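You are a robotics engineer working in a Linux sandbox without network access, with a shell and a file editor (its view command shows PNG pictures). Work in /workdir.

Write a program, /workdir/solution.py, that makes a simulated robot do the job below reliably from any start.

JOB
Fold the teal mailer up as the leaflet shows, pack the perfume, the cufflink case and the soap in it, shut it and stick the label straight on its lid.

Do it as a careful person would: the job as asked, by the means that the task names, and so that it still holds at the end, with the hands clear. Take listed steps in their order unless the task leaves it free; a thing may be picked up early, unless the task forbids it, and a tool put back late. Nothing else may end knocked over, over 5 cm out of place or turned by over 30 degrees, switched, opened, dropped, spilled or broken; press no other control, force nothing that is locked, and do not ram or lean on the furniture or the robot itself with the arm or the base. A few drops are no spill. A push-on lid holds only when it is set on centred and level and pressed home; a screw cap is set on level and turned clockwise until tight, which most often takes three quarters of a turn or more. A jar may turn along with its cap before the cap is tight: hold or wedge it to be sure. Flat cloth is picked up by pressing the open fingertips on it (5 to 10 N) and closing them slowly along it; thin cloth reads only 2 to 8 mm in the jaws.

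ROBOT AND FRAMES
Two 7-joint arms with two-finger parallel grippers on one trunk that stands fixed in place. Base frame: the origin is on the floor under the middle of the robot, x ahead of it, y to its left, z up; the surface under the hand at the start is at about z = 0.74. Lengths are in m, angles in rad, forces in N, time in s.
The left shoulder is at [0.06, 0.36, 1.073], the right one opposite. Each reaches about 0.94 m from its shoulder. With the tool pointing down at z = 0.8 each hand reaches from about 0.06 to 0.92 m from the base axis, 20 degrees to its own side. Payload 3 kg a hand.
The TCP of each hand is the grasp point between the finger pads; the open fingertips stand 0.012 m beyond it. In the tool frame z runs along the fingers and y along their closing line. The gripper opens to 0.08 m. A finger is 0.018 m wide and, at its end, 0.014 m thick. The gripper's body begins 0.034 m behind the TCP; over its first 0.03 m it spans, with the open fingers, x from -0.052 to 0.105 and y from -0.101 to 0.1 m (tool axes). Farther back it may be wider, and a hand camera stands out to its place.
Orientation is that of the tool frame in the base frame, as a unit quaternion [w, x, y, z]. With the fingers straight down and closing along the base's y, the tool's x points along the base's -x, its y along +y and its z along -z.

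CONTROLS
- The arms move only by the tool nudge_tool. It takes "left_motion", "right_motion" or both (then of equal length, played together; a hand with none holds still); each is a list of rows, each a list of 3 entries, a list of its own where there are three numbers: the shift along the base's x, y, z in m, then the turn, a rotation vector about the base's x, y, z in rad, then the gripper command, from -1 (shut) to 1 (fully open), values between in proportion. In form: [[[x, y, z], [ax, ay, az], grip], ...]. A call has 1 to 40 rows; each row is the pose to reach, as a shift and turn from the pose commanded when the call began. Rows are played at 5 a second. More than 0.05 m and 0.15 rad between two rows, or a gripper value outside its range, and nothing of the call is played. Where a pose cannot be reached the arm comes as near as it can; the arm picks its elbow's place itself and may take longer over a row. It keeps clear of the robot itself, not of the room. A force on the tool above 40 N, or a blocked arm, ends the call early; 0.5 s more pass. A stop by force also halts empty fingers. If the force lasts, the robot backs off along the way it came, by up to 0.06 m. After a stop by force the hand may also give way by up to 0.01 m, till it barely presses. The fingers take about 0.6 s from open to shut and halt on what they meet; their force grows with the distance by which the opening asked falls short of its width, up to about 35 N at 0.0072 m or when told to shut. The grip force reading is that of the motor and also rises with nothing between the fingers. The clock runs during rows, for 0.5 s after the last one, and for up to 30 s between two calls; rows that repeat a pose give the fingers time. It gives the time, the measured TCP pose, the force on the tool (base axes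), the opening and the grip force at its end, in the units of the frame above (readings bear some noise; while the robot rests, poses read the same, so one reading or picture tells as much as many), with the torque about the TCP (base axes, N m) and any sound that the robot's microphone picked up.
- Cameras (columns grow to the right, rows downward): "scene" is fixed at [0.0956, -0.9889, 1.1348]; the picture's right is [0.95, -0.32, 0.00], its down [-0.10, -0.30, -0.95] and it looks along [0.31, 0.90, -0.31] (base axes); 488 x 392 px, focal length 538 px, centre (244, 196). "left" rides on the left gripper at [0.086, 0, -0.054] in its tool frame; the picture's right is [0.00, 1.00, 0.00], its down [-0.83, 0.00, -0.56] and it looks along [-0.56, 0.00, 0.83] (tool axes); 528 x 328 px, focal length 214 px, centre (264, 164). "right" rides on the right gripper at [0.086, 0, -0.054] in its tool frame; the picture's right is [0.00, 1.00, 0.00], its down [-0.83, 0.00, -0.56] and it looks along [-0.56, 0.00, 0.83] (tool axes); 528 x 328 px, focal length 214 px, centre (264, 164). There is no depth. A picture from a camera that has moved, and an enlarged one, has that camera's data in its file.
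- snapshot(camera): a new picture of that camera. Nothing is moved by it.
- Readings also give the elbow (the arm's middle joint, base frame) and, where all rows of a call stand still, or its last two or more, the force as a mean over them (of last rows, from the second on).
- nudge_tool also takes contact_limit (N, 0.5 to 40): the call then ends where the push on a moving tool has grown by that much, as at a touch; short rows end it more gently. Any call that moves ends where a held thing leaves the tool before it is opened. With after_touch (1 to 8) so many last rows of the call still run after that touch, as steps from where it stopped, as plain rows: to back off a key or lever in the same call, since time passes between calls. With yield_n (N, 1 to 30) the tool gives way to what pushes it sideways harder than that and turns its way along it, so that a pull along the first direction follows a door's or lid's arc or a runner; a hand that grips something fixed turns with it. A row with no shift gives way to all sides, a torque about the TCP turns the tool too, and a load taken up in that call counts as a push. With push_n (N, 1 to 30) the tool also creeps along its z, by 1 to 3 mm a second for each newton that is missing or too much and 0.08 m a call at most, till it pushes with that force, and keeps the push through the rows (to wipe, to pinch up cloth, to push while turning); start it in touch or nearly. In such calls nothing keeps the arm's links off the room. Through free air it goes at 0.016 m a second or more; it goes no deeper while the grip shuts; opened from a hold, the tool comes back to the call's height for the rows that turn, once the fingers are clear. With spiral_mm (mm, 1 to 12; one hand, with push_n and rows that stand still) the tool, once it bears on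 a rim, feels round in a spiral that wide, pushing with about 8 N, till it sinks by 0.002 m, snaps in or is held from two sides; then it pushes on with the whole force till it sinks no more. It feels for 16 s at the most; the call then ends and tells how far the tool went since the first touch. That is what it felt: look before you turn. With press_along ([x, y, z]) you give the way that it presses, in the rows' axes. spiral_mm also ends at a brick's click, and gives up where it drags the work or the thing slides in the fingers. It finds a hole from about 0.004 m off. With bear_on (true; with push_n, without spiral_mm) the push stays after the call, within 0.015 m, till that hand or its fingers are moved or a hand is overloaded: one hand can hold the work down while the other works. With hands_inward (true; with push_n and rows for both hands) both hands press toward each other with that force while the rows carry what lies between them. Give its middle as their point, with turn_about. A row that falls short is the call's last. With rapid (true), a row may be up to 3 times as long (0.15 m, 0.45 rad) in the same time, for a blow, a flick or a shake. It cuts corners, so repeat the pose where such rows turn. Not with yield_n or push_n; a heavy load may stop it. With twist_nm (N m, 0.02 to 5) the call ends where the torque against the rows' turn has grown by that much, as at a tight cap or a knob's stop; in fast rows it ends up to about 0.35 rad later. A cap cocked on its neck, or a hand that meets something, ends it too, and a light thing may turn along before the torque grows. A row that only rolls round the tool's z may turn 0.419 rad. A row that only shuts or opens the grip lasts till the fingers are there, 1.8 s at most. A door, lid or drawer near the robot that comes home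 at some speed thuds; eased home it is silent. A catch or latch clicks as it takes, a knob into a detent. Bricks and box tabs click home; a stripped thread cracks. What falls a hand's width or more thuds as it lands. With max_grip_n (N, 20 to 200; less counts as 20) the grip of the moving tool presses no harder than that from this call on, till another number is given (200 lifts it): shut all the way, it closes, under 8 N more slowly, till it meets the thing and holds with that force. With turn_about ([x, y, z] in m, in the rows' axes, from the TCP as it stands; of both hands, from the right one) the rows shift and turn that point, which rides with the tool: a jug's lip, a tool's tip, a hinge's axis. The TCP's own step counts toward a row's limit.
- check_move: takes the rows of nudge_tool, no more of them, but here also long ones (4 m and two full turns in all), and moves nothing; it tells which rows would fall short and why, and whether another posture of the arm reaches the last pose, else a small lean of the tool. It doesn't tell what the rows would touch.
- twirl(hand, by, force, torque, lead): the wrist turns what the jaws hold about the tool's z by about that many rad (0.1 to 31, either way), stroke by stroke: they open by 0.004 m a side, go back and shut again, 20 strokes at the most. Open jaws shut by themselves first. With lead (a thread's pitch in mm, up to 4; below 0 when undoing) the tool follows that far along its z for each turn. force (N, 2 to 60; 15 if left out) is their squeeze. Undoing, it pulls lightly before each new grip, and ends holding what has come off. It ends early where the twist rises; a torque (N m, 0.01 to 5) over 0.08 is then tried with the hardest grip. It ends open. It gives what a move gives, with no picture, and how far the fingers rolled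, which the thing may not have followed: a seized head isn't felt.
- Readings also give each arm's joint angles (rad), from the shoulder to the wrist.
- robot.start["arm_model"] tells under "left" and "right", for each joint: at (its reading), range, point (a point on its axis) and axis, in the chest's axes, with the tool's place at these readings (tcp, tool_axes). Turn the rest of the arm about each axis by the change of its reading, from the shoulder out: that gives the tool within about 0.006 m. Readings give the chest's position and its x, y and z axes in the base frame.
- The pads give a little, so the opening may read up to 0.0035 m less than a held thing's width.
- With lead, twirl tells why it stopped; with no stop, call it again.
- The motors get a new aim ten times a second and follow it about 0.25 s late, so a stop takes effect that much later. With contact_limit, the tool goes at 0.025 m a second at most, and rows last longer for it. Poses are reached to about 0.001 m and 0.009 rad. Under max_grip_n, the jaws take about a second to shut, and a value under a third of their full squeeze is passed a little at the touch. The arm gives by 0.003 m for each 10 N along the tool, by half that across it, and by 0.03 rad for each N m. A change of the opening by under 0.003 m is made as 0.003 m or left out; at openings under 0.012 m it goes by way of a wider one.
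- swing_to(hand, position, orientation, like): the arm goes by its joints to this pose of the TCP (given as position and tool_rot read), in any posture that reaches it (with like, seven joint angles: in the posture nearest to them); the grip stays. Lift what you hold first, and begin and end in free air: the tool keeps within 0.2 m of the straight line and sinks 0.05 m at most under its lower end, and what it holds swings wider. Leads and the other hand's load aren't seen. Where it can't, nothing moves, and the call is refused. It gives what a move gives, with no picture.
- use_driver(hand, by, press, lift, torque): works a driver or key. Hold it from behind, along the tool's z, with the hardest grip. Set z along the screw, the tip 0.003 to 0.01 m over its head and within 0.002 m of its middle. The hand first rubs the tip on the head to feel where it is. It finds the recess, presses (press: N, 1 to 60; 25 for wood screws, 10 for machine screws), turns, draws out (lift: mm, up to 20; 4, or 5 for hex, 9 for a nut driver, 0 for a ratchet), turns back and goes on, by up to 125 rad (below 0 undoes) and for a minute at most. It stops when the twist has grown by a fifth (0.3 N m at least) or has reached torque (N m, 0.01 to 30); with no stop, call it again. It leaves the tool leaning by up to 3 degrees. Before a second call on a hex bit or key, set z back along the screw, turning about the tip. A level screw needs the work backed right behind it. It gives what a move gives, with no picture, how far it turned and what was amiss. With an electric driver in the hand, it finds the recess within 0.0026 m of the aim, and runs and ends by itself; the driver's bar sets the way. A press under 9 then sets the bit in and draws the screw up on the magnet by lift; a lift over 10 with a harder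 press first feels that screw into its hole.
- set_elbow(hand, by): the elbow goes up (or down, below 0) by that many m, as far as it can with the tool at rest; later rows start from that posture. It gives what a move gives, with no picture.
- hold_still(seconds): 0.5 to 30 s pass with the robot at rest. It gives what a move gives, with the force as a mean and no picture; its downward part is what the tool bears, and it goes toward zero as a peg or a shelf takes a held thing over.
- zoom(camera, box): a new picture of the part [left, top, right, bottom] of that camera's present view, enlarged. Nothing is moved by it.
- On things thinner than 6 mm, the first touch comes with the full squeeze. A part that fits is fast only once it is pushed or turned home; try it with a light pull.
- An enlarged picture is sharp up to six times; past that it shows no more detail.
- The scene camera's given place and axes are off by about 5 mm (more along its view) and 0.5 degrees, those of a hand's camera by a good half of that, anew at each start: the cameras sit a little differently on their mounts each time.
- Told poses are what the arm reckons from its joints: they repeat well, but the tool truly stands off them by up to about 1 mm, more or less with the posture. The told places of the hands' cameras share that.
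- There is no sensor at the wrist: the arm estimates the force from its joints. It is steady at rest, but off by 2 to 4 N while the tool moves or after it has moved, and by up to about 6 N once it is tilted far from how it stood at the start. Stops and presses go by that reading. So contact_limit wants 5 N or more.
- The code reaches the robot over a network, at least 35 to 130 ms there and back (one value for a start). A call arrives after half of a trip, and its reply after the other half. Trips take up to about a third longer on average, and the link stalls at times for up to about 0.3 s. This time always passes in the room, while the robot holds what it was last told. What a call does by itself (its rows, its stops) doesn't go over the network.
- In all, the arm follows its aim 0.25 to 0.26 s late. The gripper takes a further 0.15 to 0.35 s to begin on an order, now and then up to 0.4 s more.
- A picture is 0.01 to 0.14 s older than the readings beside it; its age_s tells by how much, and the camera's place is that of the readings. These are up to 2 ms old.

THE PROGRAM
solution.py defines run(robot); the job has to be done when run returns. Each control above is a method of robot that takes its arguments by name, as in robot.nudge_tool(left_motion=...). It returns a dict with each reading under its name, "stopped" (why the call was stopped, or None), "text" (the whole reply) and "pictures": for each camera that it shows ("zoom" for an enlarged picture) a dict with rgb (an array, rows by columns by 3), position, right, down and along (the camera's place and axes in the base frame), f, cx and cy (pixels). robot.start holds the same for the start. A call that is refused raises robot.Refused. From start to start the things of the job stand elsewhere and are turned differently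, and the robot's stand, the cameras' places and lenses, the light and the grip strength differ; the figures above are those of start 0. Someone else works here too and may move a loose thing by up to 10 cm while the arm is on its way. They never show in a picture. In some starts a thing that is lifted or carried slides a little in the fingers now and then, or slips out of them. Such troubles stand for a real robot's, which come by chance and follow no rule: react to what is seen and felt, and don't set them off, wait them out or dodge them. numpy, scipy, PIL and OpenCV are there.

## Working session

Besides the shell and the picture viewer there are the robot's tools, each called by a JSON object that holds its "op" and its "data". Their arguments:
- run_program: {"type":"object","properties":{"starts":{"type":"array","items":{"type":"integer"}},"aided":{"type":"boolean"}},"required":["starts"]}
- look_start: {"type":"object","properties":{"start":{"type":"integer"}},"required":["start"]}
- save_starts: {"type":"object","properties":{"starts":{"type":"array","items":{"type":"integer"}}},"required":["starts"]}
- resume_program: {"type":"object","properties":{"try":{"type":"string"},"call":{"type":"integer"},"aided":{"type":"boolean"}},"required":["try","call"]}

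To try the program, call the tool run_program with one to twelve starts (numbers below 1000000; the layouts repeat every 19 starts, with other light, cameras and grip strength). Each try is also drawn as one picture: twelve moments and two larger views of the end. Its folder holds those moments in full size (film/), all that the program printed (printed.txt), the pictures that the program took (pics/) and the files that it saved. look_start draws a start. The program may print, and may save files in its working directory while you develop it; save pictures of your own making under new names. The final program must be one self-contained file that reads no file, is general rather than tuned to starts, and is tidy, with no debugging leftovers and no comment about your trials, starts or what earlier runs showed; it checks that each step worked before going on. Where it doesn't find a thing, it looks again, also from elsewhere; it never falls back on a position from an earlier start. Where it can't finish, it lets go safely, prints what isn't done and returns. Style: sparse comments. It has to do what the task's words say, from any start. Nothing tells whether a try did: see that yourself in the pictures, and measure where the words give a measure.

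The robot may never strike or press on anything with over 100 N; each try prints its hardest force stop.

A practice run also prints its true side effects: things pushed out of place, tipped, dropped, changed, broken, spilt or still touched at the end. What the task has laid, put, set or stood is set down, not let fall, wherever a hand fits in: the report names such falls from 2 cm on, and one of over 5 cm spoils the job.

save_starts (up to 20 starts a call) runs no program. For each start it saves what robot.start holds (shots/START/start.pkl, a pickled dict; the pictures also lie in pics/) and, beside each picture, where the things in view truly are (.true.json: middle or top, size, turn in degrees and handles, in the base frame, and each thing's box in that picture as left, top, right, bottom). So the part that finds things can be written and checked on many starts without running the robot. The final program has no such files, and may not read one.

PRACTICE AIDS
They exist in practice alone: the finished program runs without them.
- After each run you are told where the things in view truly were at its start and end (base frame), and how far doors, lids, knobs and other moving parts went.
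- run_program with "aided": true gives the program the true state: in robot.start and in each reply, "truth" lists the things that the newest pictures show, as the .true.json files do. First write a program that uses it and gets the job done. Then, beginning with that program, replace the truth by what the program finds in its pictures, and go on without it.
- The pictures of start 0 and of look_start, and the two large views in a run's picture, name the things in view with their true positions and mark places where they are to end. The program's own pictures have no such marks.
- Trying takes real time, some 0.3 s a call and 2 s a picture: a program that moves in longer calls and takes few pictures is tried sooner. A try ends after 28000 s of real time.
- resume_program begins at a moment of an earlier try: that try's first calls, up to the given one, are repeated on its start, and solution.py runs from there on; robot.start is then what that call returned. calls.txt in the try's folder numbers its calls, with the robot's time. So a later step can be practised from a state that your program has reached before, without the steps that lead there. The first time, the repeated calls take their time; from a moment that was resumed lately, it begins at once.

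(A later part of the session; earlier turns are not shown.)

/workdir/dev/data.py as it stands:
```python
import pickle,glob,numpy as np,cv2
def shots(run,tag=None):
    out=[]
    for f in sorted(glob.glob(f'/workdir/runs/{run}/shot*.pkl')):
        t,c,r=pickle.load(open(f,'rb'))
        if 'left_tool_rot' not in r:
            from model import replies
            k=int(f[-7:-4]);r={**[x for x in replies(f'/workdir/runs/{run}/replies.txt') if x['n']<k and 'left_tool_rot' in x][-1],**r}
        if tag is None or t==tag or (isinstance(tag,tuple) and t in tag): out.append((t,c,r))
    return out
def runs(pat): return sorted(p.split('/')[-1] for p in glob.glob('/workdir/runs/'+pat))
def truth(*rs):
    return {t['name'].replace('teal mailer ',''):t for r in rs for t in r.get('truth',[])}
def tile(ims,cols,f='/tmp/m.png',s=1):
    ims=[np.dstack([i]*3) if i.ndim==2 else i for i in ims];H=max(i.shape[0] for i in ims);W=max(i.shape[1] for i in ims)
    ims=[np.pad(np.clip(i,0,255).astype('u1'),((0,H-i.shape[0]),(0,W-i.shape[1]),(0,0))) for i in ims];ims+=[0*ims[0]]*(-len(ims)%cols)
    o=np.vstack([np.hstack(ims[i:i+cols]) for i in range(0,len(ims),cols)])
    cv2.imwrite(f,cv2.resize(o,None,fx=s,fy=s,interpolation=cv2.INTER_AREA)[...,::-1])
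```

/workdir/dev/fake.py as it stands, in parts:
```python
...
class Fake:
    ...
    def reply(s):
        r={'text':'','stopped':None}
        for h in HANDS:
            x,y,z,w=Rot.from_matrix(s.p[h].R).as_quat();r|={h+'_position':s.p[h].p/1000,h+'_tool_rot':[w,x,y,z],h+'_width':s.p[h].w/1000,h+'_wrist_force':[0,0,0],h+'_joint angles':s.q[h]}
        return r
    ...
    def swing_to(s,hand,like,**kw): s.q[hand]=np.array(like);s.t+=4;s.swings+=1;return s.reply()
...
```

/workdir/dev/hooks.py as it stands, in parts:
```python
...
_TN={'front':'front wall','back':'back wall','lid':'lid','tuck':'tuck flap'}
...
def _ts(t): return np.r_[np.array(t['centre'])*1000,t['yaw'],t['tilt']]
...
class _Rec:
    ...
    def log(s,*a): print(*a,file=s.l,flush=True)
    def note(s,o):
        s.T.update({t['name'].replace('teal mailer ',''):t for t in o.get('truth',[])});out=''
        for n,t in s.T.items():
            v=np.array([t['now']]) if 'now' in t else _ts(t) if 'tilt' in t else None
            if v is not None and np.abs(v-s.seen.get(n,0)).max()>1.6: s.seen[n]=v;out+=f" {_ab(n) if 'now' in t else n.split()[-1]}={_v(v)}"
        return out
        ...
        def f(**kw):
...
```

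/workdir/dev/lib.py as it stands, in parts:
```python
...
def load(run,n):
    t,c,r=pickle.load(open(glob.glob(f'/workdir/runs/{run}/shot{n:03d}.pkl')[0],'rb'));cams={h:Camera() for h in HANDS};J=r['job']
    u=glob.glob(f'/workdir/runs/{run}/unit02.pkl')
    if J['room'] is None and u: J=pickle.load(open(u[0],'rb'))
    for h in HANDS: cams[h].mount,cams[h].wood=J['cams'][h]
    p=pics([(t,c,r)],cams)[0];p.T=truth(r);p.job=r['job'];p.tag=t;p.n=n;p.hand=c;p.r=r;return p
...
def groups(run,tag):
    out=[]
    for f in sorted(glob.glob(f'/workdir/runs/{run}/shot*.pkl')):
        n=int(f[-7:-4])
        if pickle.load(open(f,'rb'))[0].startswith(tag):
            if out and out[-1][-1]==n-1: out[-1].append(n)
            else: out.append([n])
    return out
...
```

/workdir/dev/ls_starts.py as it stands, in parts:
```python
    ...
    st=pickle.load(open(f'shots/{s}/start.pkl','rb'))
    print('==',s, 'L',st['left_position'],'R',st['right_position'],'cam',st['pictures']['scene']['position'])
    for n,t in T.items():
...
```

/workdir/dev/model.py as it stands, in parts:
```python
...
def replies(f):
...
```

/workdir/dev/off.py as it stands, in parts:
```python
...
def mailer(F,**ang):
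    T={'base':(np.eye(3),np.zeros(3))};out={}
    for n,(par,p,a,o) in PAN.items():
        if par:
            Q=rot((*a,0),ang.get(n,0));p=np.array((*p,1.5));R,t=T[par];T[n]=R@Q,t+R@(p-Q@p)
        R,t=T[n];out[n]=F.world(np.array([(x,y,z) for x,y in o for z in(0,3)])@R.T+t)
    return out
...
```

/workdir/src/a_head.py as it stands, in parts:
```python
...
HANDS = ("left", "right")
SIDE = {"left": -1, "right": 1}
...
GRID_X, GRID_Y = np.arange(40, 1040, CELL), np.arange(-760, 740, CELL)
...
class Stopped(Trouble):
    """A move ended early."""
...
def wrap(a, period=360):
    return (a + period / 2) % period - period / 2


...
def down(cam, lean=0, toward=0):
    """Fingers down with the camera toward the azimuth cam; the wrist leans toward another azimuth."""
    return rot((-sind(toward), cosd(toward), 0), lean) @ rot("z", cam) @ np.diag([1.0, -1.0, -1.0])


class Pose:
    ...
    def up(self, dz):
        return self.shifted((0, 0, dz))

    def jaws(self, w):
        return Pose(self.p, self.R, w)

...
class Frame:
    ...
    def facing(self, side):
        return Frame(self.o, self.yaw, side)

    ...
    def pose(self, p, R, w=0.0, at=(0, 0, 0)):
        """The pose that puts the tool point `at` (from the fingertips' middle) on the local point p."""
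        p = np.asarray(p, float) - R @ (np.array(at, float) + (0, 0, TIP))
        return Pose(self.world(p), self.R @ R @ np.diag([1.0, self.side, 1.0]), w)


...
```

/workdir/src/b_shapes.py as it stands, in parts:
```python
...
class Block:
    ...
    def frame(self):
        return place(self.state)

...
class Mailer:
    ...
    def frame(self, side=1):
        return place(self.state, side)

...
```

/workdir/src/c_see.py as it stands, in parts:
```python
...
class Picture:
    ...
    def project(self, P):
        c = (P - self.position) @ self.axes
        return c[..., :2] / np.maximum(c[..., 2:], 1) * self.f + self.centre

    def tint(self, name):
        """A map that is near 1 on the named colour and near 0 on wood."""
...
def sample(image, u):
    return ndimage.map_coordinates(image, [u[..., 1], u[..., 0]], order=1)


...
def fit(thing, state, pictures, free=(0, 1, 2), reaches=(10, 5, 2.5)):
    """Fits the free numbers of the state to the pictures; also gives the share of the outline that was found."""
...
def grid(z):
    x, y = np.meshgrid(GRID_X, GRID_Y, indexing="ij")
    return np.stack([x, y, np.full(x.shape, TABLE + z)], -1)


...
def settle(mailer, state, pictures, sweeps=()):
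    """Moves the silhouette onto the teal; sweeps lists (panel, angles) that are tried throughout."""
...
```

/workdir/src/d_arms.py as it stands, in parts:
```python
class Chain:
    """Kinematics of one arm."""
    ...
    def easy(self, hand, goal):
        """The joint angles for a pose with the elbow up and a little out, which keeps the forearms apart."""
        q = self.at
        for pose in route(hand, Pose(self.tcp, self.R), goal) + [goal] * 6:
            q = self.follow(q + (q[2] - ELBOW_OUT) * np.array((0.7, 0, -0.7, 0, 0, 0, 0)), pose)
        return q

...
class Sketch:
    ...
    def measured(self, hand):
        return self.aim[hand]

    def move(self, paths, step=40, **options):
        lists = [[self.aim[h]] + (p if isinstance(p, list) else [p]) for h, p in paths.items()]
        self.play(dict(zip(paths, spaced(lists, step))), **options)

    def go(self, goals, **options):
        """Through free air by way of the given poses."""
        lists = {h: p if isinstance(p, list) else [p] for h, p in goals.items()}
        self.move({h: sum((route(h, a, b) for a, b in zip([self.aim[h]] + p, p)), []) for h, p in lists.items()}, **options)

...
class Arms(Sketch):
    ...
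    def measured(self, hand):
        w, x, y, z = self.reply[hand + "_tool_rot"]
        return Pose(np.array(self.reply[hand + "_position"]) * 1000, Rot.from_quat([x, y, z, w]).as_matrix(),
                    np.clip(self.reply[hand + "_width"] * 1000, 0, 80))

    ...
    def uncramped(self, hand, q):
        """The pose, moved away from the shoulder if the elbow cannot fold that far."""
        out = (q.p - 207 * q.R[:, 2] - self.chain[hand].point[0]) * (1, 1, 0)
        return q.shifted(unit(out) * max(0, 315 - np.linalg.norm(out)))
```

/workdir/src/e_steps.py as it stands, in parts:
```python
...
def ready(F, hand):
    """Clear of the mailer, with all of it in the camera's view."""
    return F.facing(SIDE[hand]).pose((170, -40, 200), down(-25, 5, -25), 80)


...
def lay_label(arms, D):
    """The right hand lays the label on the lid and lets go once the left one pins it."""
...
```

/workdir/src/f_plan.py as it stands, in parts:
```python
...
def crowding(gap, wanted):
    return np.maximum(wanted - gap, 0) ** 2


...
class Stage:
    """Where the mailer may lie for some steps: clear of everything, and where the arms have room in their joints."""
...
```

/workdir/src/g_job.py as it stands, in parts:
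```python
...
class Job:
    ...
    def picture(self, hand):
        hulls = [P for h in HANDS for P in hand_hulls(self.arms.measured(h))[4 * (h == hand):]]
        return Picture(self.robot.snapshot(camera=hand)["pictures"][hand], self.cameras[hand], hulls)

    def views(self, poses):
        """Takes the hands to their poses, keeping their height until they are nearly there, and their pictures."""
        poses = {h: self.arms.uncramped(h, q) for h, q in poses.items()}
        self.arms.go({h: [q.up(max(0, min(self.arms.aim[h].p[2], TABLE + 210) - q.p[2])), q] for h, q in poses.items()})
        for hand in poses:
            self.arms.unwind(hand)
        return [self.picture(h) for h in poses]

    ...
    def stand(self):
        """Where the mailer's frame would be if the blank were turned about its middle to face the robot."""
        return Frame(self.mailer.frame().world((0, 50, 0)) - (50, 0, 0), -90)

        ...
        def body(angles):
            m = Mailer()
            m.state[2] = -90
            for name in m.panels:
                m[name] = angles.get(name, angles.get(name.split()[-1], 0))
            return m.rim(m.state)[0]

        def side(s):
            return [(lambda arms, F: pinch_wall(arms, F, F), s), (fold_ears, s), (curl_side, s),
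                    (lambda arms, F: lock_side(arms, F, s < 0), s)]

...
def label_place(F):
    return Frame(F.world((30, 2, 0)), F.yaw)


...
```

View /tmp/m.png

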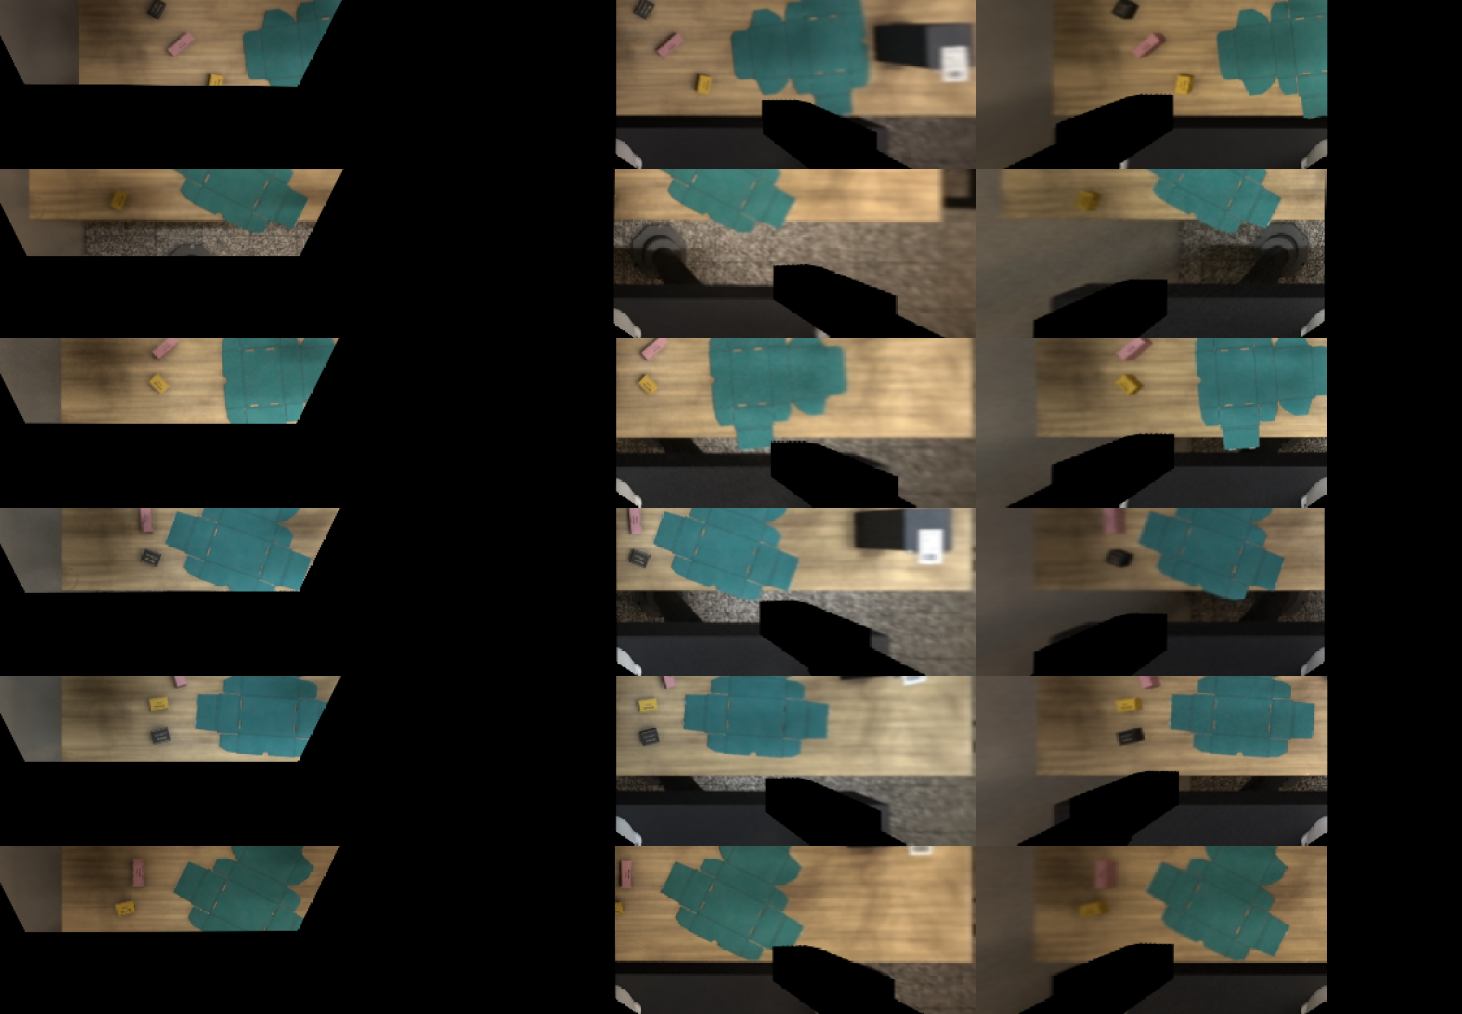

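```bash
cd /workdir && cat > /tmp/v4.py <<'E'
from lib import *
from scipy.signal import find_peaks
for run in runs('066*'):
    pictures=[load(run,n) for g in groups(run,'survey')[:2] for n in g]
    total, seen = 0, 1e-6
    for p in pictures:
        u = p.project(grid(0))
        grey = sample(p.tint("grey"), u)
        usable = ndimage.binary_erosion((sample(p.clear, u) > 0.99) & (sample(p.tint("teal"), u) < 0.55), np.ones((5, 5)))
        total = total + usable * np.clip([5 * (np.roll(grey, -2, a) - np.roll(grey, 2, a)) for a in (0, 1)], -1, 1)
        seen = seen + usable
    ahead, aside = (total / seen).astype(np.float32)
    front = ndimage.uniform_filter1d(-ahead[:, np.abs(GRID_Y) < 450].mean(1), 3) * (GRID_X < 500)
    k=np.abs(GRID_Y) < 450
    f2=ndimage.uniform_filter1d(-total[0][:,k].sum(1)/(seen[:,k].sum(1)+20),3)
    print(run,[(GRID_X[i],round(float(front[i]),2),round(float(f2[i]),2)) for i in find_peaks(front,0.04)[0]])
E
./py /tmp/v4.py | sed 's/np.float64//g'
```

```text
066_start0 [((164.0), 0.7, 0.85), ((192.0), 0.62, 0.8), ((216.0), 0.07, 0.09), ((472.0), 0.04, 0.07)]
066_start12 [((164.0), 0.41, 0.49), ((200.0), 0.56, 0.58), ((396.0), 0.54, 0.7), ((444.0), 0.09, 0.12)]
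066_start14 [((164.0), 0.52, 0.63), ((200.0), 0.44, 0.47), ((244.0), 0.5, 0.53), ((396.0), 0.06, 0.12)]
066_start30 [((164.0), 0.32, 0.41), ((204.0), 0.61, 0.67), ((296.0), 0.6, 0.66), ((472.0), 0.04, 0.08)]
066_start6 [((164.0), 0.49, 0.59), ((200.0), 0.6, 0.65), ((244.0), 0.57, 0.52), ((392.0), 0.05, 0.1), ((448.0), 0.07, 0.17)]
066_start8 [((160.0), 0.72, 0.89), ((188.0), 0.63, 0.77), ((344.0), 0.11, 0.15), ((496.0), 0.05, 0.08)]
```

```bash
cd /workdir && grep -n "spots\|room" runs/066_start*/log.txt | cut -c1-170; sed -n '/unit 6/,$p' runs/066_start30/log.txt | cut -c1-210 | head -34; cat dev/model.py | head -60
```

```text
runs/066_start0/log.txt:11:  room 164.0 500.0 640,52,-84 cal=0.88 lines=0.70 2.1,1.2,0.4,0.1,-0.3,0.3 0.5,-1.8,-3.1,-0.4,0.1,-0.2
runs/066_start0/log.txt:13:  spots lift:320,-85(69) front:460,-10(1) back:370,-35(54) left:425,-10(46) right:465,-15(18) finish:445,-35(21) cpu=1.2
runs/066_start12/log.txt:17:  room 400.0 652.0 900,164,-84 cal=0.95 lines=0.72 -1.7,-4.3,-1.1,-0.2,-0.1,-0.0 -4.6,-2.0,3.4,-0.2,-0.1,0.4
runs/066_start12/log.txt:19:  spots lift:450,5(5) front:555,0(37) back:480,0(1) left:510,0(1) right:520,40(1) finish:505,15(1) cpu=1.2
runs/066_start14/log.txt:10:  room 164.0 548.0 740,180,-92 cal=0.88 lines=0.52 0.4,-0.8,3.5,-0.2,0.0,0.0 2.6,-0.4,-0.3,-0.0,0.0,0.2
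runs/066_start14/log.txt:12:  spots lift:415,-20(1) front:415,-20(16) back:415,-20(16) left:510,-5(1) right:510,-5(2) finish:480,60(11) cpu=1.3
runs/066_start30/log.txt:10:  room 204.0 552.0 712,212,-90 cal=0.96 lines=0.62 -1.6,2.2,-0.1,-0.2,0.1,0.0 -3.0,-2.3,2.1,-0.6,0.3,0.4
runs/066_start30/log.txt:12:  spots lift:395,5(4) front:460,0(1) back:450,0(3) left:505,0(1) right:505,0(2) finish:515,0(2) cpu=1.2
runs/066_start6/log.txt:10:  room 200.0 548.0 716,148,-78 cal=0.96 lines=0.59 2.9,-0.7,-0.7,-0.1,-0.2,-0.2 -0.5,1.7,-5.2,0.1,-0.1,0.3
runs/066_start6/log.txt:12:  spots lift:405,-30(4) front:460,-10(1) back:450,-20(3) left:510,-10(1) right:515,10(0) finish:410,5(45) cpu=1.3
runs/066_start8/log.txt:10:  room 160.0 552.0 664,208,-96 cal=0.95 lines=0.72 0.9,-2.9,-0.3,-0.2,0.1,0.0 -0.8,-0.0,0.1,-0.1,0.1,-0.0
runs/066_start8/log.txt:12:  spots lift:325,-5(48) front:460,0(1) back:400,35(29) left:460,15(20) right:460,15(18) finish:480,115(35) cpu=1.3
#### unit 6 fold_front call 72
73 127s fold_front+6   LID=1 
74 129s swing_to   
75 132s fold_front+9 rF=-6,-6,24  BW=42 
76 134s feel_edge+2 rF=-6,-7,25  
77 136s feel_edge+4 lF=-8,4,0 rF=-2,-6,23  mailer=399,4,741,-92,0 
78 138s fold_front+11 lF=-10,7,1 rF=2,-6,20  mailer=402,4,742,-92,0 FW=28 
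79 140s fold_front+12 rF=1,-6,21  FW=8 
80 142s fold_front+14 rF=2,-6,21  FW=56 
81 143s fold_front+16 rF=2,-6,21  FW=24 
82 152s fold_front+17 lF=-3,1,14 rF=2,-4,21  LFE=-28 FW=147 RFE=-28 
83 153s fold_front+17 lF=-3,0,14 rF=2,-4,21  
84 155s fold_front+19 rF=2,-6,22  LFE=-12 FW=86 RFE=-12 
85 157s fold_front+20   
86 159s look+8   !! left hand out of reach, approached as far as the arm can: row 2 (row 2: the arm would meet the robot's body; s
  !! Stopped out of reach
  >look 398,4,-91 share=0.90 ov=0.83 cpu=0.0 err=-4.3,-1.4,1.7 LFE:-1/-12 RFE:-2/-12
87 160s withdraw+8   !! left hand out of reach, approached as far as the arm can: row 3 (row 3: the arm would meet the robot's body; s
88 163s withdraw+8   
89 164s withdraw+8   !! left hand out of reach, approached as far as the arm can: row 3 (row 3: the arm would meet the robot's body; s
90 165s look+8   !! left hand out of reach, approached as far as the arm can: row 1 (row 1: the arm would meet the robot's body; s
  !! Stopped out of reach
  >look 398,4,-91 share=0.90 ov=0.83 cpu=0.0 err=-4.3,-1.4,1.7 LFE:-1/-12 RFE:-2/-12
91 166s withdraw+8   !! left hand out of reach, approached as far as the arm can: row 3 (row 3: the arm would meet the robot's body; s
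92 167s withdraw+8   !! left hand out of reach, approached as far as the arm can: row 3 (row 3: the arm would meet the robot's body; s
"""offline shapes + distances"""
import numpy as np, pickle, re, ast
from scipy.spatial import ConvexHull
def box(x,y,z): return np.array([[a,b,c] for a in x for b in y for c in z],float)
def ring(c,ax,r,n=12):
    ax=np.array(ax,float);u=np.cross(ax,[.3,.5,.8]);u/=np.linalg.norm(u);v=np.cross(ax,u)
    t=np.arange(n)*2*np.pi/n;return np.array(c)+r*(np.cos(t)[:,None]*u+np.sin(t)[:,None]*v)
def cyl(a,b,r,r2=None):
    a,b=np.array(a,float),np.array(b,float);ax=(b-a)/np.linalg.norm(b-a);return np.vstack([ring(a,ax,r),ring(b,ax,r2 or r)])
def hand_parts(w):
    P={}
    for s,n in ((1,'+'),(-1,'-')):
        h=w/2
        P['tip'+n]=np.vstack([box((-5.3,5.3),(s*h,s*(h+13.5)),(0,)),box((-7.8,7.8),(s*h,s*(h+13.5)),(-1,)),box((-8.8,8.8),(s*h,s*(h+13.5)),(-3.5,-18))])
        P['fin'+n]=np.vstack([box((-8.8,8.8),(s*(h+7),s*(h+15)),(-18,)),box((-10.5,10.5),(s*(h+10),s*(h+24.5)),(-35,-47))])
    P['body']=np.vstack([box((-17,17),(-92,92),(-46.5,)),box((-20,20),(-101,101),(-56,)),box((-29,29),(-96,96),(-118,))])
    P['cw']=box((-52,-30),(-16,16),(-58,-98))
    P['cam']=np.array([[x,y,z] for y in(-13,13) for x,z in((90,-61),(109,-83),(88,-97),(73,-75))],float)
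    P['stalk']=np.array([[x,y,z] for y in(-6,6) for x,z in((78,-80),(82,-89),(28,-110),(26,-99))],float)
    P['l7']=cyl((0,0,-125),(0,0,-168),44)
    P['knob']=np.vstack([box((-37,37),(-80,-30),(-133,-165)),box((-22,22),(-92,),(-133,-152))])
    P['cable']=box((-20,8),(40,97),(-118,-138))
    P['l6']=np.vstack([cyl((0,0,-168),(0,0,-285),45),ring((0,0,-302),(0,0,1),30)])
    return P
def hand_world(q,TIP=12.4):
    t=q.p+q.R[:,2]*TIP
    return {k:v@q.R.T+t for k,v in hand_parts(q.w).items()}
def arm_world(ch,j,w,Pose):
    p,R,pts,ax=ch.forward(np.array(j));P=hand_world(Pose(p,R,w))
    W=pts[4];a5=ax[4]*np.sign(ax[4]@(W-pts[3]));a6=ax[5];T=p-R[:,2]*207
    P['w6']=np.vstack([ring(W-55*a6,a6,30),ring(W-35*a6,a6,48),ring(W+40*a6,a6,48),ring(T,(T-W)/np.linalg.norm(T-W),43)])
    P['lobe']=np.vstack([ring(W+40*a6,a6,52),ring(W+85*a6,a6,45),ring(W-60*a5+128*a6,a6,25),ring(W-200*a5+50*a6,a5,35)])
    P['fore']=cyl(W-160*a5,W-400*a5,56)
    P['elb']=cyl(pts[3]-90*ax[3],pts[3]+90*ax[3],56)
    P['upper']=cyl(pts[0]-[0,0,330],pts[0]+[0,0,40],85)
    P['up2']=cyl(pts[0],pts[2],62)
    return P
def gjk(A,B):
    """distance between hulls (0 if they cross)"""
    from scipy.optimize import nnls
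    S=[A.mean(0)-B.mean(0)];v=S[0]
    for _ in range(40):
        w=A[np.argmin(A@v)]-B[np.argmax(B@v)]
        if v@v-v@w<1e-3*np.sqrt(v@v): break
        S.append(w);Q=np.array(S)
        l=nnls(np.vstack([Q.T,np.full(len(S),1e4)]),[0,0,0,1e4])[0];l/=l.sum()
        v=l@Q;S=[s for s,k in zip(S,l) if k>1e-9]
        if v@v<1e-3: return 0.0
    return float(np.sqrt(v@v))
_D=np.random.RandomState(0).randn(600,3);_D/=np.linalg.norm(_D,axis=1)[:,None]
def depth(A,B):
    N=np.vstack([_D,ConvexHull(A).equations[:,:3],-ConvexHull(B).equations[:,:3]])
    return float(((A@N.T).max(0)-(B@N.T).min(0)).min())
def near(PA,PB,cut=40):
    out=[]
    sb={k:(v.mean(0),np.linalg.norm(v-v.mean(0),axis=1).max()) for k,v in PB.items()}
    for a,A in PA.items():
        ca=A.mean(0);ra=np.linalg.norm(A-ca,axis=1).max()
        for b,B in PB.items():
            v=ca-sb[b][0];n=np.linalg.norm(v)
```

```bash
cd /workdir && cat dev/fake.py; cat dev/layouts.py | head -30
```

```text
"""kinematic stand-in: joint limits, clearances, durations"""
from lib import *
import sys,model,collections
from layouts import L
class Fake:
    class Refused(Exception): pass
    def __init__(s):
        s.start=pickle.load(open('/workdir/shots/12/start.pkl','rb'));s.ch={h:Chain(s.start,h) for h in HANDS};s.q={h:s.ch[h].at for h in HANDS}
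        s.p={h:s.ch[h].forward(s.q[h])[0].jaws(80) for h in HANDS};s.t=0;s.n=0;s.bad=collections.OrderedDict();s.start={**s.start,**s.reply()};s.held=0
        import core0;s.old={h:core0.Chain(s.start,h) for h in HANDS}
    def reply(s):
        r={'text':'','stopped':None}
        for h in HANDS:
            x,y,z,w=Rot.from_matrix(s.p[h].R).as_quat();r|={h+'_position':s.p[h].p/1000,h+'_tool_rot':[w,x,y,z],h+'_width':s.p[h].w/1000,h+'_wrist_force':[0,0,0],h+'_joint angles':s.q[h]}
        return r
    def flag(s,where,what,v,lim):
        if v<lim: s.bad[where,what]=min(v,s.bad.get((where,what),1e9))
    def nudge_tool(s,**kw):
        fr=sys._getframe(1)
        while fr.f_code.co_name in('play','move','go','views','<listcomp>'): fr=fr.f_back
        where=f'{fr.f_code.co_name}+{fr.f_lineno-fr.f_code.co_firstlineno}'
        if where.startswith('look'): where='look@'+s.lastw
        else: s.lastw=where
        p0=dict(s.p);rows={h:kw[h+'_motion'] for h in HANDS if h+'_motion' in kw};s.n+=1;s.t+=.65;j=s.job
        for i in range(len(next(iter(rows.values())))):
            s.t+=.2
            for h,r in rows.items():
                q=Pose(p0[h].p+np.array(r[i][0])*1000,Rot.from_rotvec(r[i][1]).as_matrix()@p0[h].R,(r[i][2]+1)*40);assert (q.gap(s.p[h])<(50,.15)).all(),where
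                s.p[h]=q;s.q[h]=s.ch[h].follow(s.q[h],q,3);m=s.ch[h].margin(s.q[h]);m[3]+=.1;s.flag(where,f'{h[0]} j{m.argmin()+1}',m.min()*100,8)
                s.flag(where,f'{h[0]} stretch',s.q[h][3]*100,65)
                if j.room:
                    P=filled(hand_hulls(q));s.flag(where,h[0]+' room',j.room.gap(P,[g for g in j.goods if not g.foot and g is not getattr(j,'cur',0)]).min(),10 if 'take_label' not in where else -12)
                    s.flag(where,h[0]+' table',np.vstack(hand_hulls(q)[:4])[:,2].min()-740,3)
                    if 'go' in(sys._getframe(3).f_code.co_name,) or where.startswith(('stow','pick','set_down','shove+')):
                        m=j.mailer;T=m.placements(j.true);P=P[P[:,2]>752]
                        for (n,pn),(R,t) in zip(m.panels.items(),T):
                            o=np.array(pn[3]);s.flag(where,h[0]+' '+n,box_gap((P-t)@R,(*(o.max(0)+o.min(0))/2,1.5),(*(o.max(0)-o.min(0))/2,1.5)).min(),.5 if 'set_down' in where or 'stow' in where else 7)
            if i%3==0:
                d=model.near(*[model.arm_world(s.old[h],s.q[h],s.p[h].w,Pose) for h in HANDS],45)
                if d: s.flag(where.split('+')[0],d[0][1]+'/'+d[0][2],d[0][0],27)
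        return s.reply()
    def swing_to(s,hand,like,**kw): s.q[hand]=np.array(like);s.t+=4;s.swings+=1;return s.reply()
    swings=0
class J(Job):
    def survey(s):
        l=s.l;s.mailer.state[:3]=l[0];s.true=s.mailer.state.copy()
        for b,v in zip(s.goods+[s.label],l[1:5]): b.state=np.array(v,float)
        s.arms.go({h:s.lookout(h) for h in HANDS});s.arms.go({h:s.lookout(h,480,240,0,0) for h in HANDS});s.room=Room(*l[5:],s.label);s.look();s.trail=[]
    def picture(s,h): return None
    def look(s,**e):
        for n,a in e.items(): s.mailer[n]=a
        if np.abs(s.true-s.mailer.state)[:3].max()>1: s.trail.append(','.join(f'{v:.0f}' for v in s.mailer.state[:3]))
        s.true=s.mailer.state.copy();s.views({h:ready(s.stand(),h) for h in HANDS if h!=s.pinching})
    def find(s,b,*a): s.cur=b;return True
    def check_grip(s,*a): pass
    def park(s,g,st): s.trail.append(f'{g.name[:4]}>{st[0]:.0f},{st[1]:.0f}');r=super().park(g,st);s.cur=0;return r
if __name__=='__main__':
  for k in map(int,sys.argv[1:]):
    R=Fake();j=J(R);R.job=j;j.l=L[k];R.lastw=''
    try:
        for f in(j.fold_up,j.pack,j.shut,j.stick): f()
    except Trouble as e: print('TROUBLE',e)
    print(f'== {k} t={R.t:.0f} calls={R.n} swings={R.swings}',*[f'{n}:{s.spot[0]:.0f},{s.spot[1]:.0f}({s.cost(s.spot[None,:2])[0]:.0f})' for n,s in j.stages.items()]);print('  ',*j.trail)
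    print('  ','; '.join(f'{w} {a} {v:.0f}' for (w,a),v in R.bad.items()),flush=True)
# mailer, perfume, case, soap, label, front, left, leaflet foot
L={0:((419,-301,7),(419,184,131),(527,257,150),(303,82,170),(382,-506,-86),196,500,(644,52,-84)),
1:((399,-193,-82),(403,169,-85),(504,202,-155),(653,77,6),(524,-479,-85),244,504,(728,153,-92)),
5:((403,-129,25),(445,190,85),(547,139,-161),(578,264,-14),(438,-490,-55),244,500,(706,120,-81)),
8:((363,-12,-117),(469,310,180),(588,132,-137),(365,348,104),(562,-420,-88),196,552,(670,208,-98)),
11:((422,6,-109),(517,285,5),(402,272,68),(607,198,39),(443,-446,-89),296,552,(716,212,-91)),
12:((519,13,-117),(721,167,149),(647,266,118),(458,368,159),(664,-324,-97),390,648,(900,163,-86)),
14:((436,-68,-176),(524,227,131),(607,119,-32),(415,246,44),(608,-464,-65),244,552,(747,188,-92)),
4:((533,30,-21),(394,252,-120),(685,363,-68),(533,372,-71),(535,-272,-118),296,552,(825,230,-90)),
7:((482,49,-144),(485,337,55),(656,369,88),(350,300,0),(382,-283,-56),244,552,(722,270,-90)),
13:((384,46,-105),(350,379,-155),(492,363,98),(567,214,152),(528,-254,-112),196,600,(690,200,-85)),
16:((472,-152,128),(422,263,-171),(503,171,-146),(330,169,2),(401,-466,-124),196,552,(705,140,-88)),
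2:((490,-272,72),(465,142,-93),(410,26,-59),(309,90,-34),(348,-549,-94),196,450,(740,-10,-90)),
18:((349,-145,-73),(404,208,-17),(525,199,-146),(571,321,76),(323,-536,-86),196,450,(680,0,-82))}
```

```bash
cd /workdir && cat > /tmp/v5.py <<'E'
from lib import *
from model import replies
R=replies('runs/066_start30/replies.txt')
st=pickle.load(open('/workdir/shots/12/start.pkl','rb'));ch=Chain(st,'left')
np.set_printoptions(precision=2)
print(ch.range.T, ch.point)
for r in R:
    if 72<r['n']<90 and 'left_joint angles' in r: print(r['n'],np.array(r['left_joint angles']),(np.array(r['left_elbow'])*1000).round(),(np.array(r['left_position'])*1000).round())
E
./py /tmp/v5.py; grep -h "robot's body" runs/*/replies.txt | cut -c1-400 | sort | uniq -c | sort -rn | head -5; grep -l "robot's body" runs/*/replies.txt
```

```text
[[-2.86 -1.73 -2.86  0.1  -2.86 -0.58 -3.65]
 [ 2.86  1.73  2.86  3.04  2.86  3.12  2.08]] [[  60.17  359.89 1072.9 ]
 [  60.17  359.89 1072.9 ]
 [ -59.73  366.01 1365.2 ]
 [  16.07  357.4  1396.5 ]
 [ 391.26  320.42 1286.2 ]
 [ 391.26  320.42 1286.2 ]
 [ 479.06  312.2  1179.4 ]]
73 [ 0.23  0.15  0.72  2.75 -0.37  0.29 -0.29] [ 155.  282. 1376.] [256.  28. 822.]
74 [-0.42  0.52  1.24  2.67 -1.09  0.56  0.2 ] [ 256.  362. 1334.] [257.  29. 822.]
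75 [-0.41  0.52  1.24  2.67 -1.08  0.56  0.2 ] [ 256.  361. 1334.] [256.  28. 822.]
76 [-0.11  0.67  0.87  2.57 -1.4   0.5   0.42] [ 304.  323. 1287.] [256.  29. 751.]
77 [-0.12  0.68  0.87  2.56 -1.37  0.51  0.37] [ 305.  327. 1286.] [267.  30. 751.]
78 [-0.23  0.62  0.98  2.58 -1.24  0.53  0.25] [ 290.  344. 1304.] [278.  30. 779.]
79 [-0.12  0.68  0.87  2.55 -1.37  0.51  0.37] [ 306.  327. 1286.] [270.  29. 752.]
80 [-0.28  0.58  1.02  2.58 -1.16  0.54  0.16] [ 281.  350. 1313.] [296.  28. 794.]
81 [-0.24  0.56  0.87  2.68 -1.42  0.43  0.35] [ 283.  350. 1311.] [264.  79. 760.]
82 [-0.44  0.71  0.71  2.52 -1.66 -0.    0.18] [ 312.  420. 1272.] [371.  81. 778.]
83 [-0.44  0.71  0.71  2.52 -1.66 -0.    0.18] [ 312.  420. 1272.] [371.  81. 778.]
84 [-0.92  0.52  1.25  2.83 -1.2   0.07 -0.13] [ 231.  455. 1335.] [317.  83. 858.]
85 [-0.92  0.52  1.25  2.83 -1.2   0.07 -0.13] [ 231.  455. 1334.] [318.  82. 858.]
86 [-1.22  1.04  1.48  2.82 -1.46  0.68  0.04] [ 233.  591. 1225.] [326. 102. 877.]
87 [-1.22  1.04  1.48  2.82 -1.46  0.68  0.04] [ 233.  591. 1226.] [326. 101. 877.]
88 [-1.22  1.04  1.48  2.81 -1.46  0.68  0.04] [ 233.  591. 1226.] [326. 101. 877.]
89 [-1.22  1.04  1.48  2.81 -1.46  0.68  0.04] [ 233.  591. 1226.] [326. 101. 877.]
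      4 left hand out of reach, approached as far as the arm can: row 3 (row 3: the arm would meet the robot's body; short by 0.013 m and 0.0 rad)
      1 stopped in row 12 (right hand): the arm was blocked (arm near the robot's body); the commanded pose is now the measured one
      1 left hand out of reach, approached as far as the arm can: row 2 (row 2: the arm would meet the robot's body; short by 0.027 m and 0.122 rad)
      1 left hand out of reach, approached as far as the arm can: row 1 (row 1: the arm would meet the robot's body; short by 0.027 m and 0.122 rad)
runs/015_start6/replies.txt
runs/066_start30/replies.txt
```

```bash
cd /workdir && ls runs/066_start30 runs/066_start30/film | tr '\n' ' ' | cut -c1-900
```

```text
runs/066_start30: calls.txt film film.png log.txt pics printed.txt replies.txt shot002.pkl shot003.pkl shot005.pkl shot006.pkl shot008.pkl shot009.pkl shot011.pkl shot019.pkl shot021.pkl shot030.pkl shot032.pkl shot040.pkl shot042.pkl shot043.pkl shot050.pkl shot051.pkl shot057.pkl shot058.pkl shot071.pkl shot072.pkl solution.py unit01.pkl unit02.pkl unit03.pkl unit04.pkl unit05.pkl unit06.pkl  runs/066_start30/film: 00_0s.png 01_13s.png 02_30s.png 03_41s.png 04_55s.png 05_65s.png 06_83s.png 07_94s.png 08_109s.png 09_127s.png 10_152s.png 11_167s.png 
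```

```bash
cd /workdir && ./ed <<'E'
@@ c_see
        self.teal = self.clear * np.clip(4 * self.tint("teal") - 2.2, -1, 1)
=>
        card = cv2.morphologyEx(self.tint("teal"), cv2.MORPH_CLOSE, np.ones((5, 5), np.uint8))
        self.teal = self.clear * np.clip(7 * card - 3.1, -1, 1)
@@ c_see
    i = front.argmax()
=>
    i = np.flatnonzero((front == ndimage.maximum_filter1d(front, 5)) & (front >= 0.4 * front.max()))[-1]
@@ a_head
def sind(a):
=>
class Cramped(Stopped):
    """An arm could not follow a move."""


def sind(a):
@@ d_arms
                raise Stopped(why)
=>
                raise (Cramped if short or "robot's body" in why else Stopped)(why)
@@ d_arms
            self.take_posture(hand, best)
=>
            self.swing(hand, self.aim[hand], best)
@@ d_arms
            self.take_posture(hand, self.chain[hand].easy(hand, self.aim[hand]))

    def take_posture(self, hand, q):
        x, y, z, w = Rot.from_matrix(self.aim[hand].R).as_quat().tolist()
        with suppress(self.robot.Refused):
            self.reply = self.robot.swing_to(hand=hand, position=(self.aim[hand].p / 1000).tolist(), orientation=[w, x, y, z],
                                             like=q.tolist())
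=>
            self.swing(hand, self.aim[hand])

    def swing(self, hand, pose, joints=None):
        x, y, z, w = Rot.from_matrix(pose.R).as_quat().tolist()
        like = (self.chain[hand].easy(hand, pose) if joints is None else joints).tolist()
        with suppress(self.robot.Refused):
            self.reply = self.robot.swing_to(hand=hand, position=(pose.p / 1000).tolist(), orientation=[w, x, y, z], like=like)
            self.aim[hand] = (self.measured(hand) if self.reply["stopped"] else pose).jaws(self.aim[hand].w)
@@ d_arms
            room = np.delete(chain.margin(Q), 3, 1).min()
=>
            room = min(np.delete(chain.margin(Q), 3, 1).min(), (3.3 - Q[:, 3] - 0.3 * np.abs(Q[:, 4])).min())
@@ e_steps
def landing(q, depth):
=>
def peek(F, hand):
    """A view from the front, for the walls that the other one shows edge-on."""
    return F.facing(SIDE[hand]).pose((70, -65, 205), down(-75), 80)


def landing(q, depth):
@@ e_steps
 + [over(75).up(60)]}, 20)
=>
 + [over(75).up(35), at(75, 125, 85)]}, 20)
@@ f_plan
    def __init__(self, room, steps, body, margin, reach, ideal):
        self.room, self.margin, self.reach, self.ideal = room, margin, reach, ideal
=>
    def __init__(self, room, steps, body, nearest, farthest, ideal):
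        self.room, self.nearest, self.farthest, self.ideal = room, nearest, farthest, ideal
@@ f_plan
crowding(x - self.room.front - self.margin, 25) + crowding(self.reach - x, 25)
=>
crowding(x - self.nearest, 25) + crowding(self.farthest - x, 25)
@@ g_job
        for name, steps, angles, margin, reach, ideal in (
                ("lift", [(lift_back, -1)], {}, 25, 475, (420, 0)),
                ("front", [(fold_front, -1)], {"back": 40}, 130, 640, (470, 0)),
                ("back", [(fold_back, -1)], {"back": 35, "front": 85}, 50, 535, (470, 0)),
                ("left", side(-1), walls | {"back": 62}, 70, 640, (520, 0)),
                ("right", side(1), half, 70, 640, (520, 20)),
                ("finish", finish, box, 70, 600, (500, 0))):
            self.stages[name] = Stage(self.room, steps, body(angles), margin, reach, ideal)
=>
        for name, steps, angles, *limits in (
                ("lift", [(lift_back, -1)], {}, edge + 25, 475, (420, 0)),
                ("front", [(fold_front, -1)], {"back": 40}, max(edge + 130, 420), 640, (470, 0)),
                ("back", [(fold_back, -1)], {"back": 35, "front": 85}, edge + 50, 535, (470, 0)),
                ("left", side(-1), walls | {"back": 62}, edge + 70, 640, (520, 0)),
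                ("right", side(1), half, edge + 70, 640, (520, 20)),
                ("finish", finish, box, edge + 70, 600, (500, 0))):
            self.stages[name] = Stage(self.room, steps, body(angles), *limits)
@@ g_job
        near = self.mailer.state
=>
        near, edge = self.mailer.state, self.room.front
@@ g_job
        state, share = fit(block, state, pictures)
        if share > 0.45:
            block.state = state
        return share > 0.45
=>
        state, share = max((fit(block, state + (0, 0, turn), pictures) for turn in (0, 45, 90, -45)), key=lambda f: f[1])
        if share > 0.55:
            block.state = np.r_[state[:2], wrap(state[2] + 90, 180) - 90]
        return share > 0.55
@@ g_job
        loose = [0, 1, 2] + [i for name, i in m.index.items() if name != "base" and "top" not in name]
=>
@@ g_job
            state = settle(m, m.state, pictures, [(name, range(0, 121, 15)) for name in expected])
            state, share = fit(m, state, pictures, loose if state[3:].any() else loose[:3], (6, 4, 2.5))
=>
            for hand in free if m["front"] > 20 else ():
                pictures += self.views({hand: peek(stand, hand).up(higher)})
                self.arms.go({hand: self.arms.uncramped(hand, ready(stand, hand).up(higher))})
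            state = settle(m, m.state, pictures, [(name, range(0, 121, 15)) for name in expected])
            state, share = fit(m, state, pictures, m.loose(state), (6, 4, 2.5))
@@ b_shapes
    def within(self, i, P):
=>
    def loose(self, state):
        """The numbers of the state that are worth fitting: panels that lie on the table cannot move."""
        raised = {None: False}
        for name, (parent, *_) in self.panels.items():
            raised[name] = raised[parent] or state[self.index[name]] > 4
        return [0, 1, 2] + [i for name, i in self.index.items() if raised[name] and "top" not in name]

    def within(self, i, P):
@@ c_see
    guess = state[free]
=>
    guess, firmness = state[free], np.where(np.array(free) < 3, 0.01, 0.1)
@@ c_see
edges), 0.01 * v]
=>
edges), firmness * v]
@@ g_job
 for z in (12, 6, 3, 1, 0)]}, 12, carrying=True)
=>
 for z in (12, 6, 3, 1, 0)]}, 12)
@@ g_job
        self.arms.move({"left": beside.up(110).jaws(80)})
=>
        self.picture("left")
        self.arms.move({"left": beside.up(110).jaws(80)})
@@ g_job
        lay_label(self.arms, label_place(self.mailer.frame()))
=>
        self.picture("right")
        lay_label(self.arms, label_place(self.mailer.frame()))
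@@ dev/hooks.py
                R.log(s)
=>
                R.log(s)
                if name=='look' and 'teal mailer' in T and _CHEAT:
                    tr=_ts(T['teal mailer'])[[0,1,3]]
                    if np.abs(wrap(m.state[:3]-tr)).max()>3.5: m.state[:3]=tr;R.log('  !! CHEAT pose')
                    for a,b in _TN.items():
                        if b in R.fresh and abs(m[a]-T[b]['now'])>14: m[a]=T[b]['now'];R.log('  !! CHEAT',a)
@@ dev/hooks.py
        s.T.update({t['name'].replace('teal mailer ',''):t for t in o.get('truth',[])});out=''
=>
        new={t['name'].replace('teal mailer ',''):t for t in o.get('truth',[])};s.T.update(new);out=''
        s.fresh=getattr(s,'fresh') | set(new) if 'fresh' in s.__dict__ else set()
@@ dev/hooks.py
        _U['depth']+=1;t0=_time.process_time()
=>
        _U['depth']+=1;t0=_time.process_time()
        if name=='look': R.fresh=set()
@@ dev/hooks.py
class _Done(Exception): pass
=>
class _Done(Exception): pass
_CHEAT=True
@@ dev/fake.py
s.views({h:ready(s.stand(),h) for h in HANDS if h!=s.pinching})
=>
s.views({h:ready(s.stand(),h) for h in HANDS if h!=s.pinching})
        for h in HANDS:
            if h!=s.pinching and s.mailer['front']>20: s.views({h:peek(s.stand(),h)});s.arms.go({h:s.arms.uncramped(h,ready(s.stand(),h))})
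E
grep -n "def views" -A8 src/g_job.py
```

```text
33:    def views(self, poses):
34-        """Takes the hands to their poses, keeping their height until they are nearly there, and their pictures."""
35-        poses = {h: self.arms.uncramped(h, q) for h, q in poses.items()}
36-        self.arms.go({h: [q.up(max(0, min(self.arms.aim[h].p[2], TABLE + 210) - q.p[2])), q] for h, q in poses.items()})
37-        for hand in poses:
38-            self.arms.unwind(hand)
39-        return [self.picture(h) for h in poses]
40-
41-    def lookout(self, hand, ahead=460, aside=240, cam=-90, lean=10):
```

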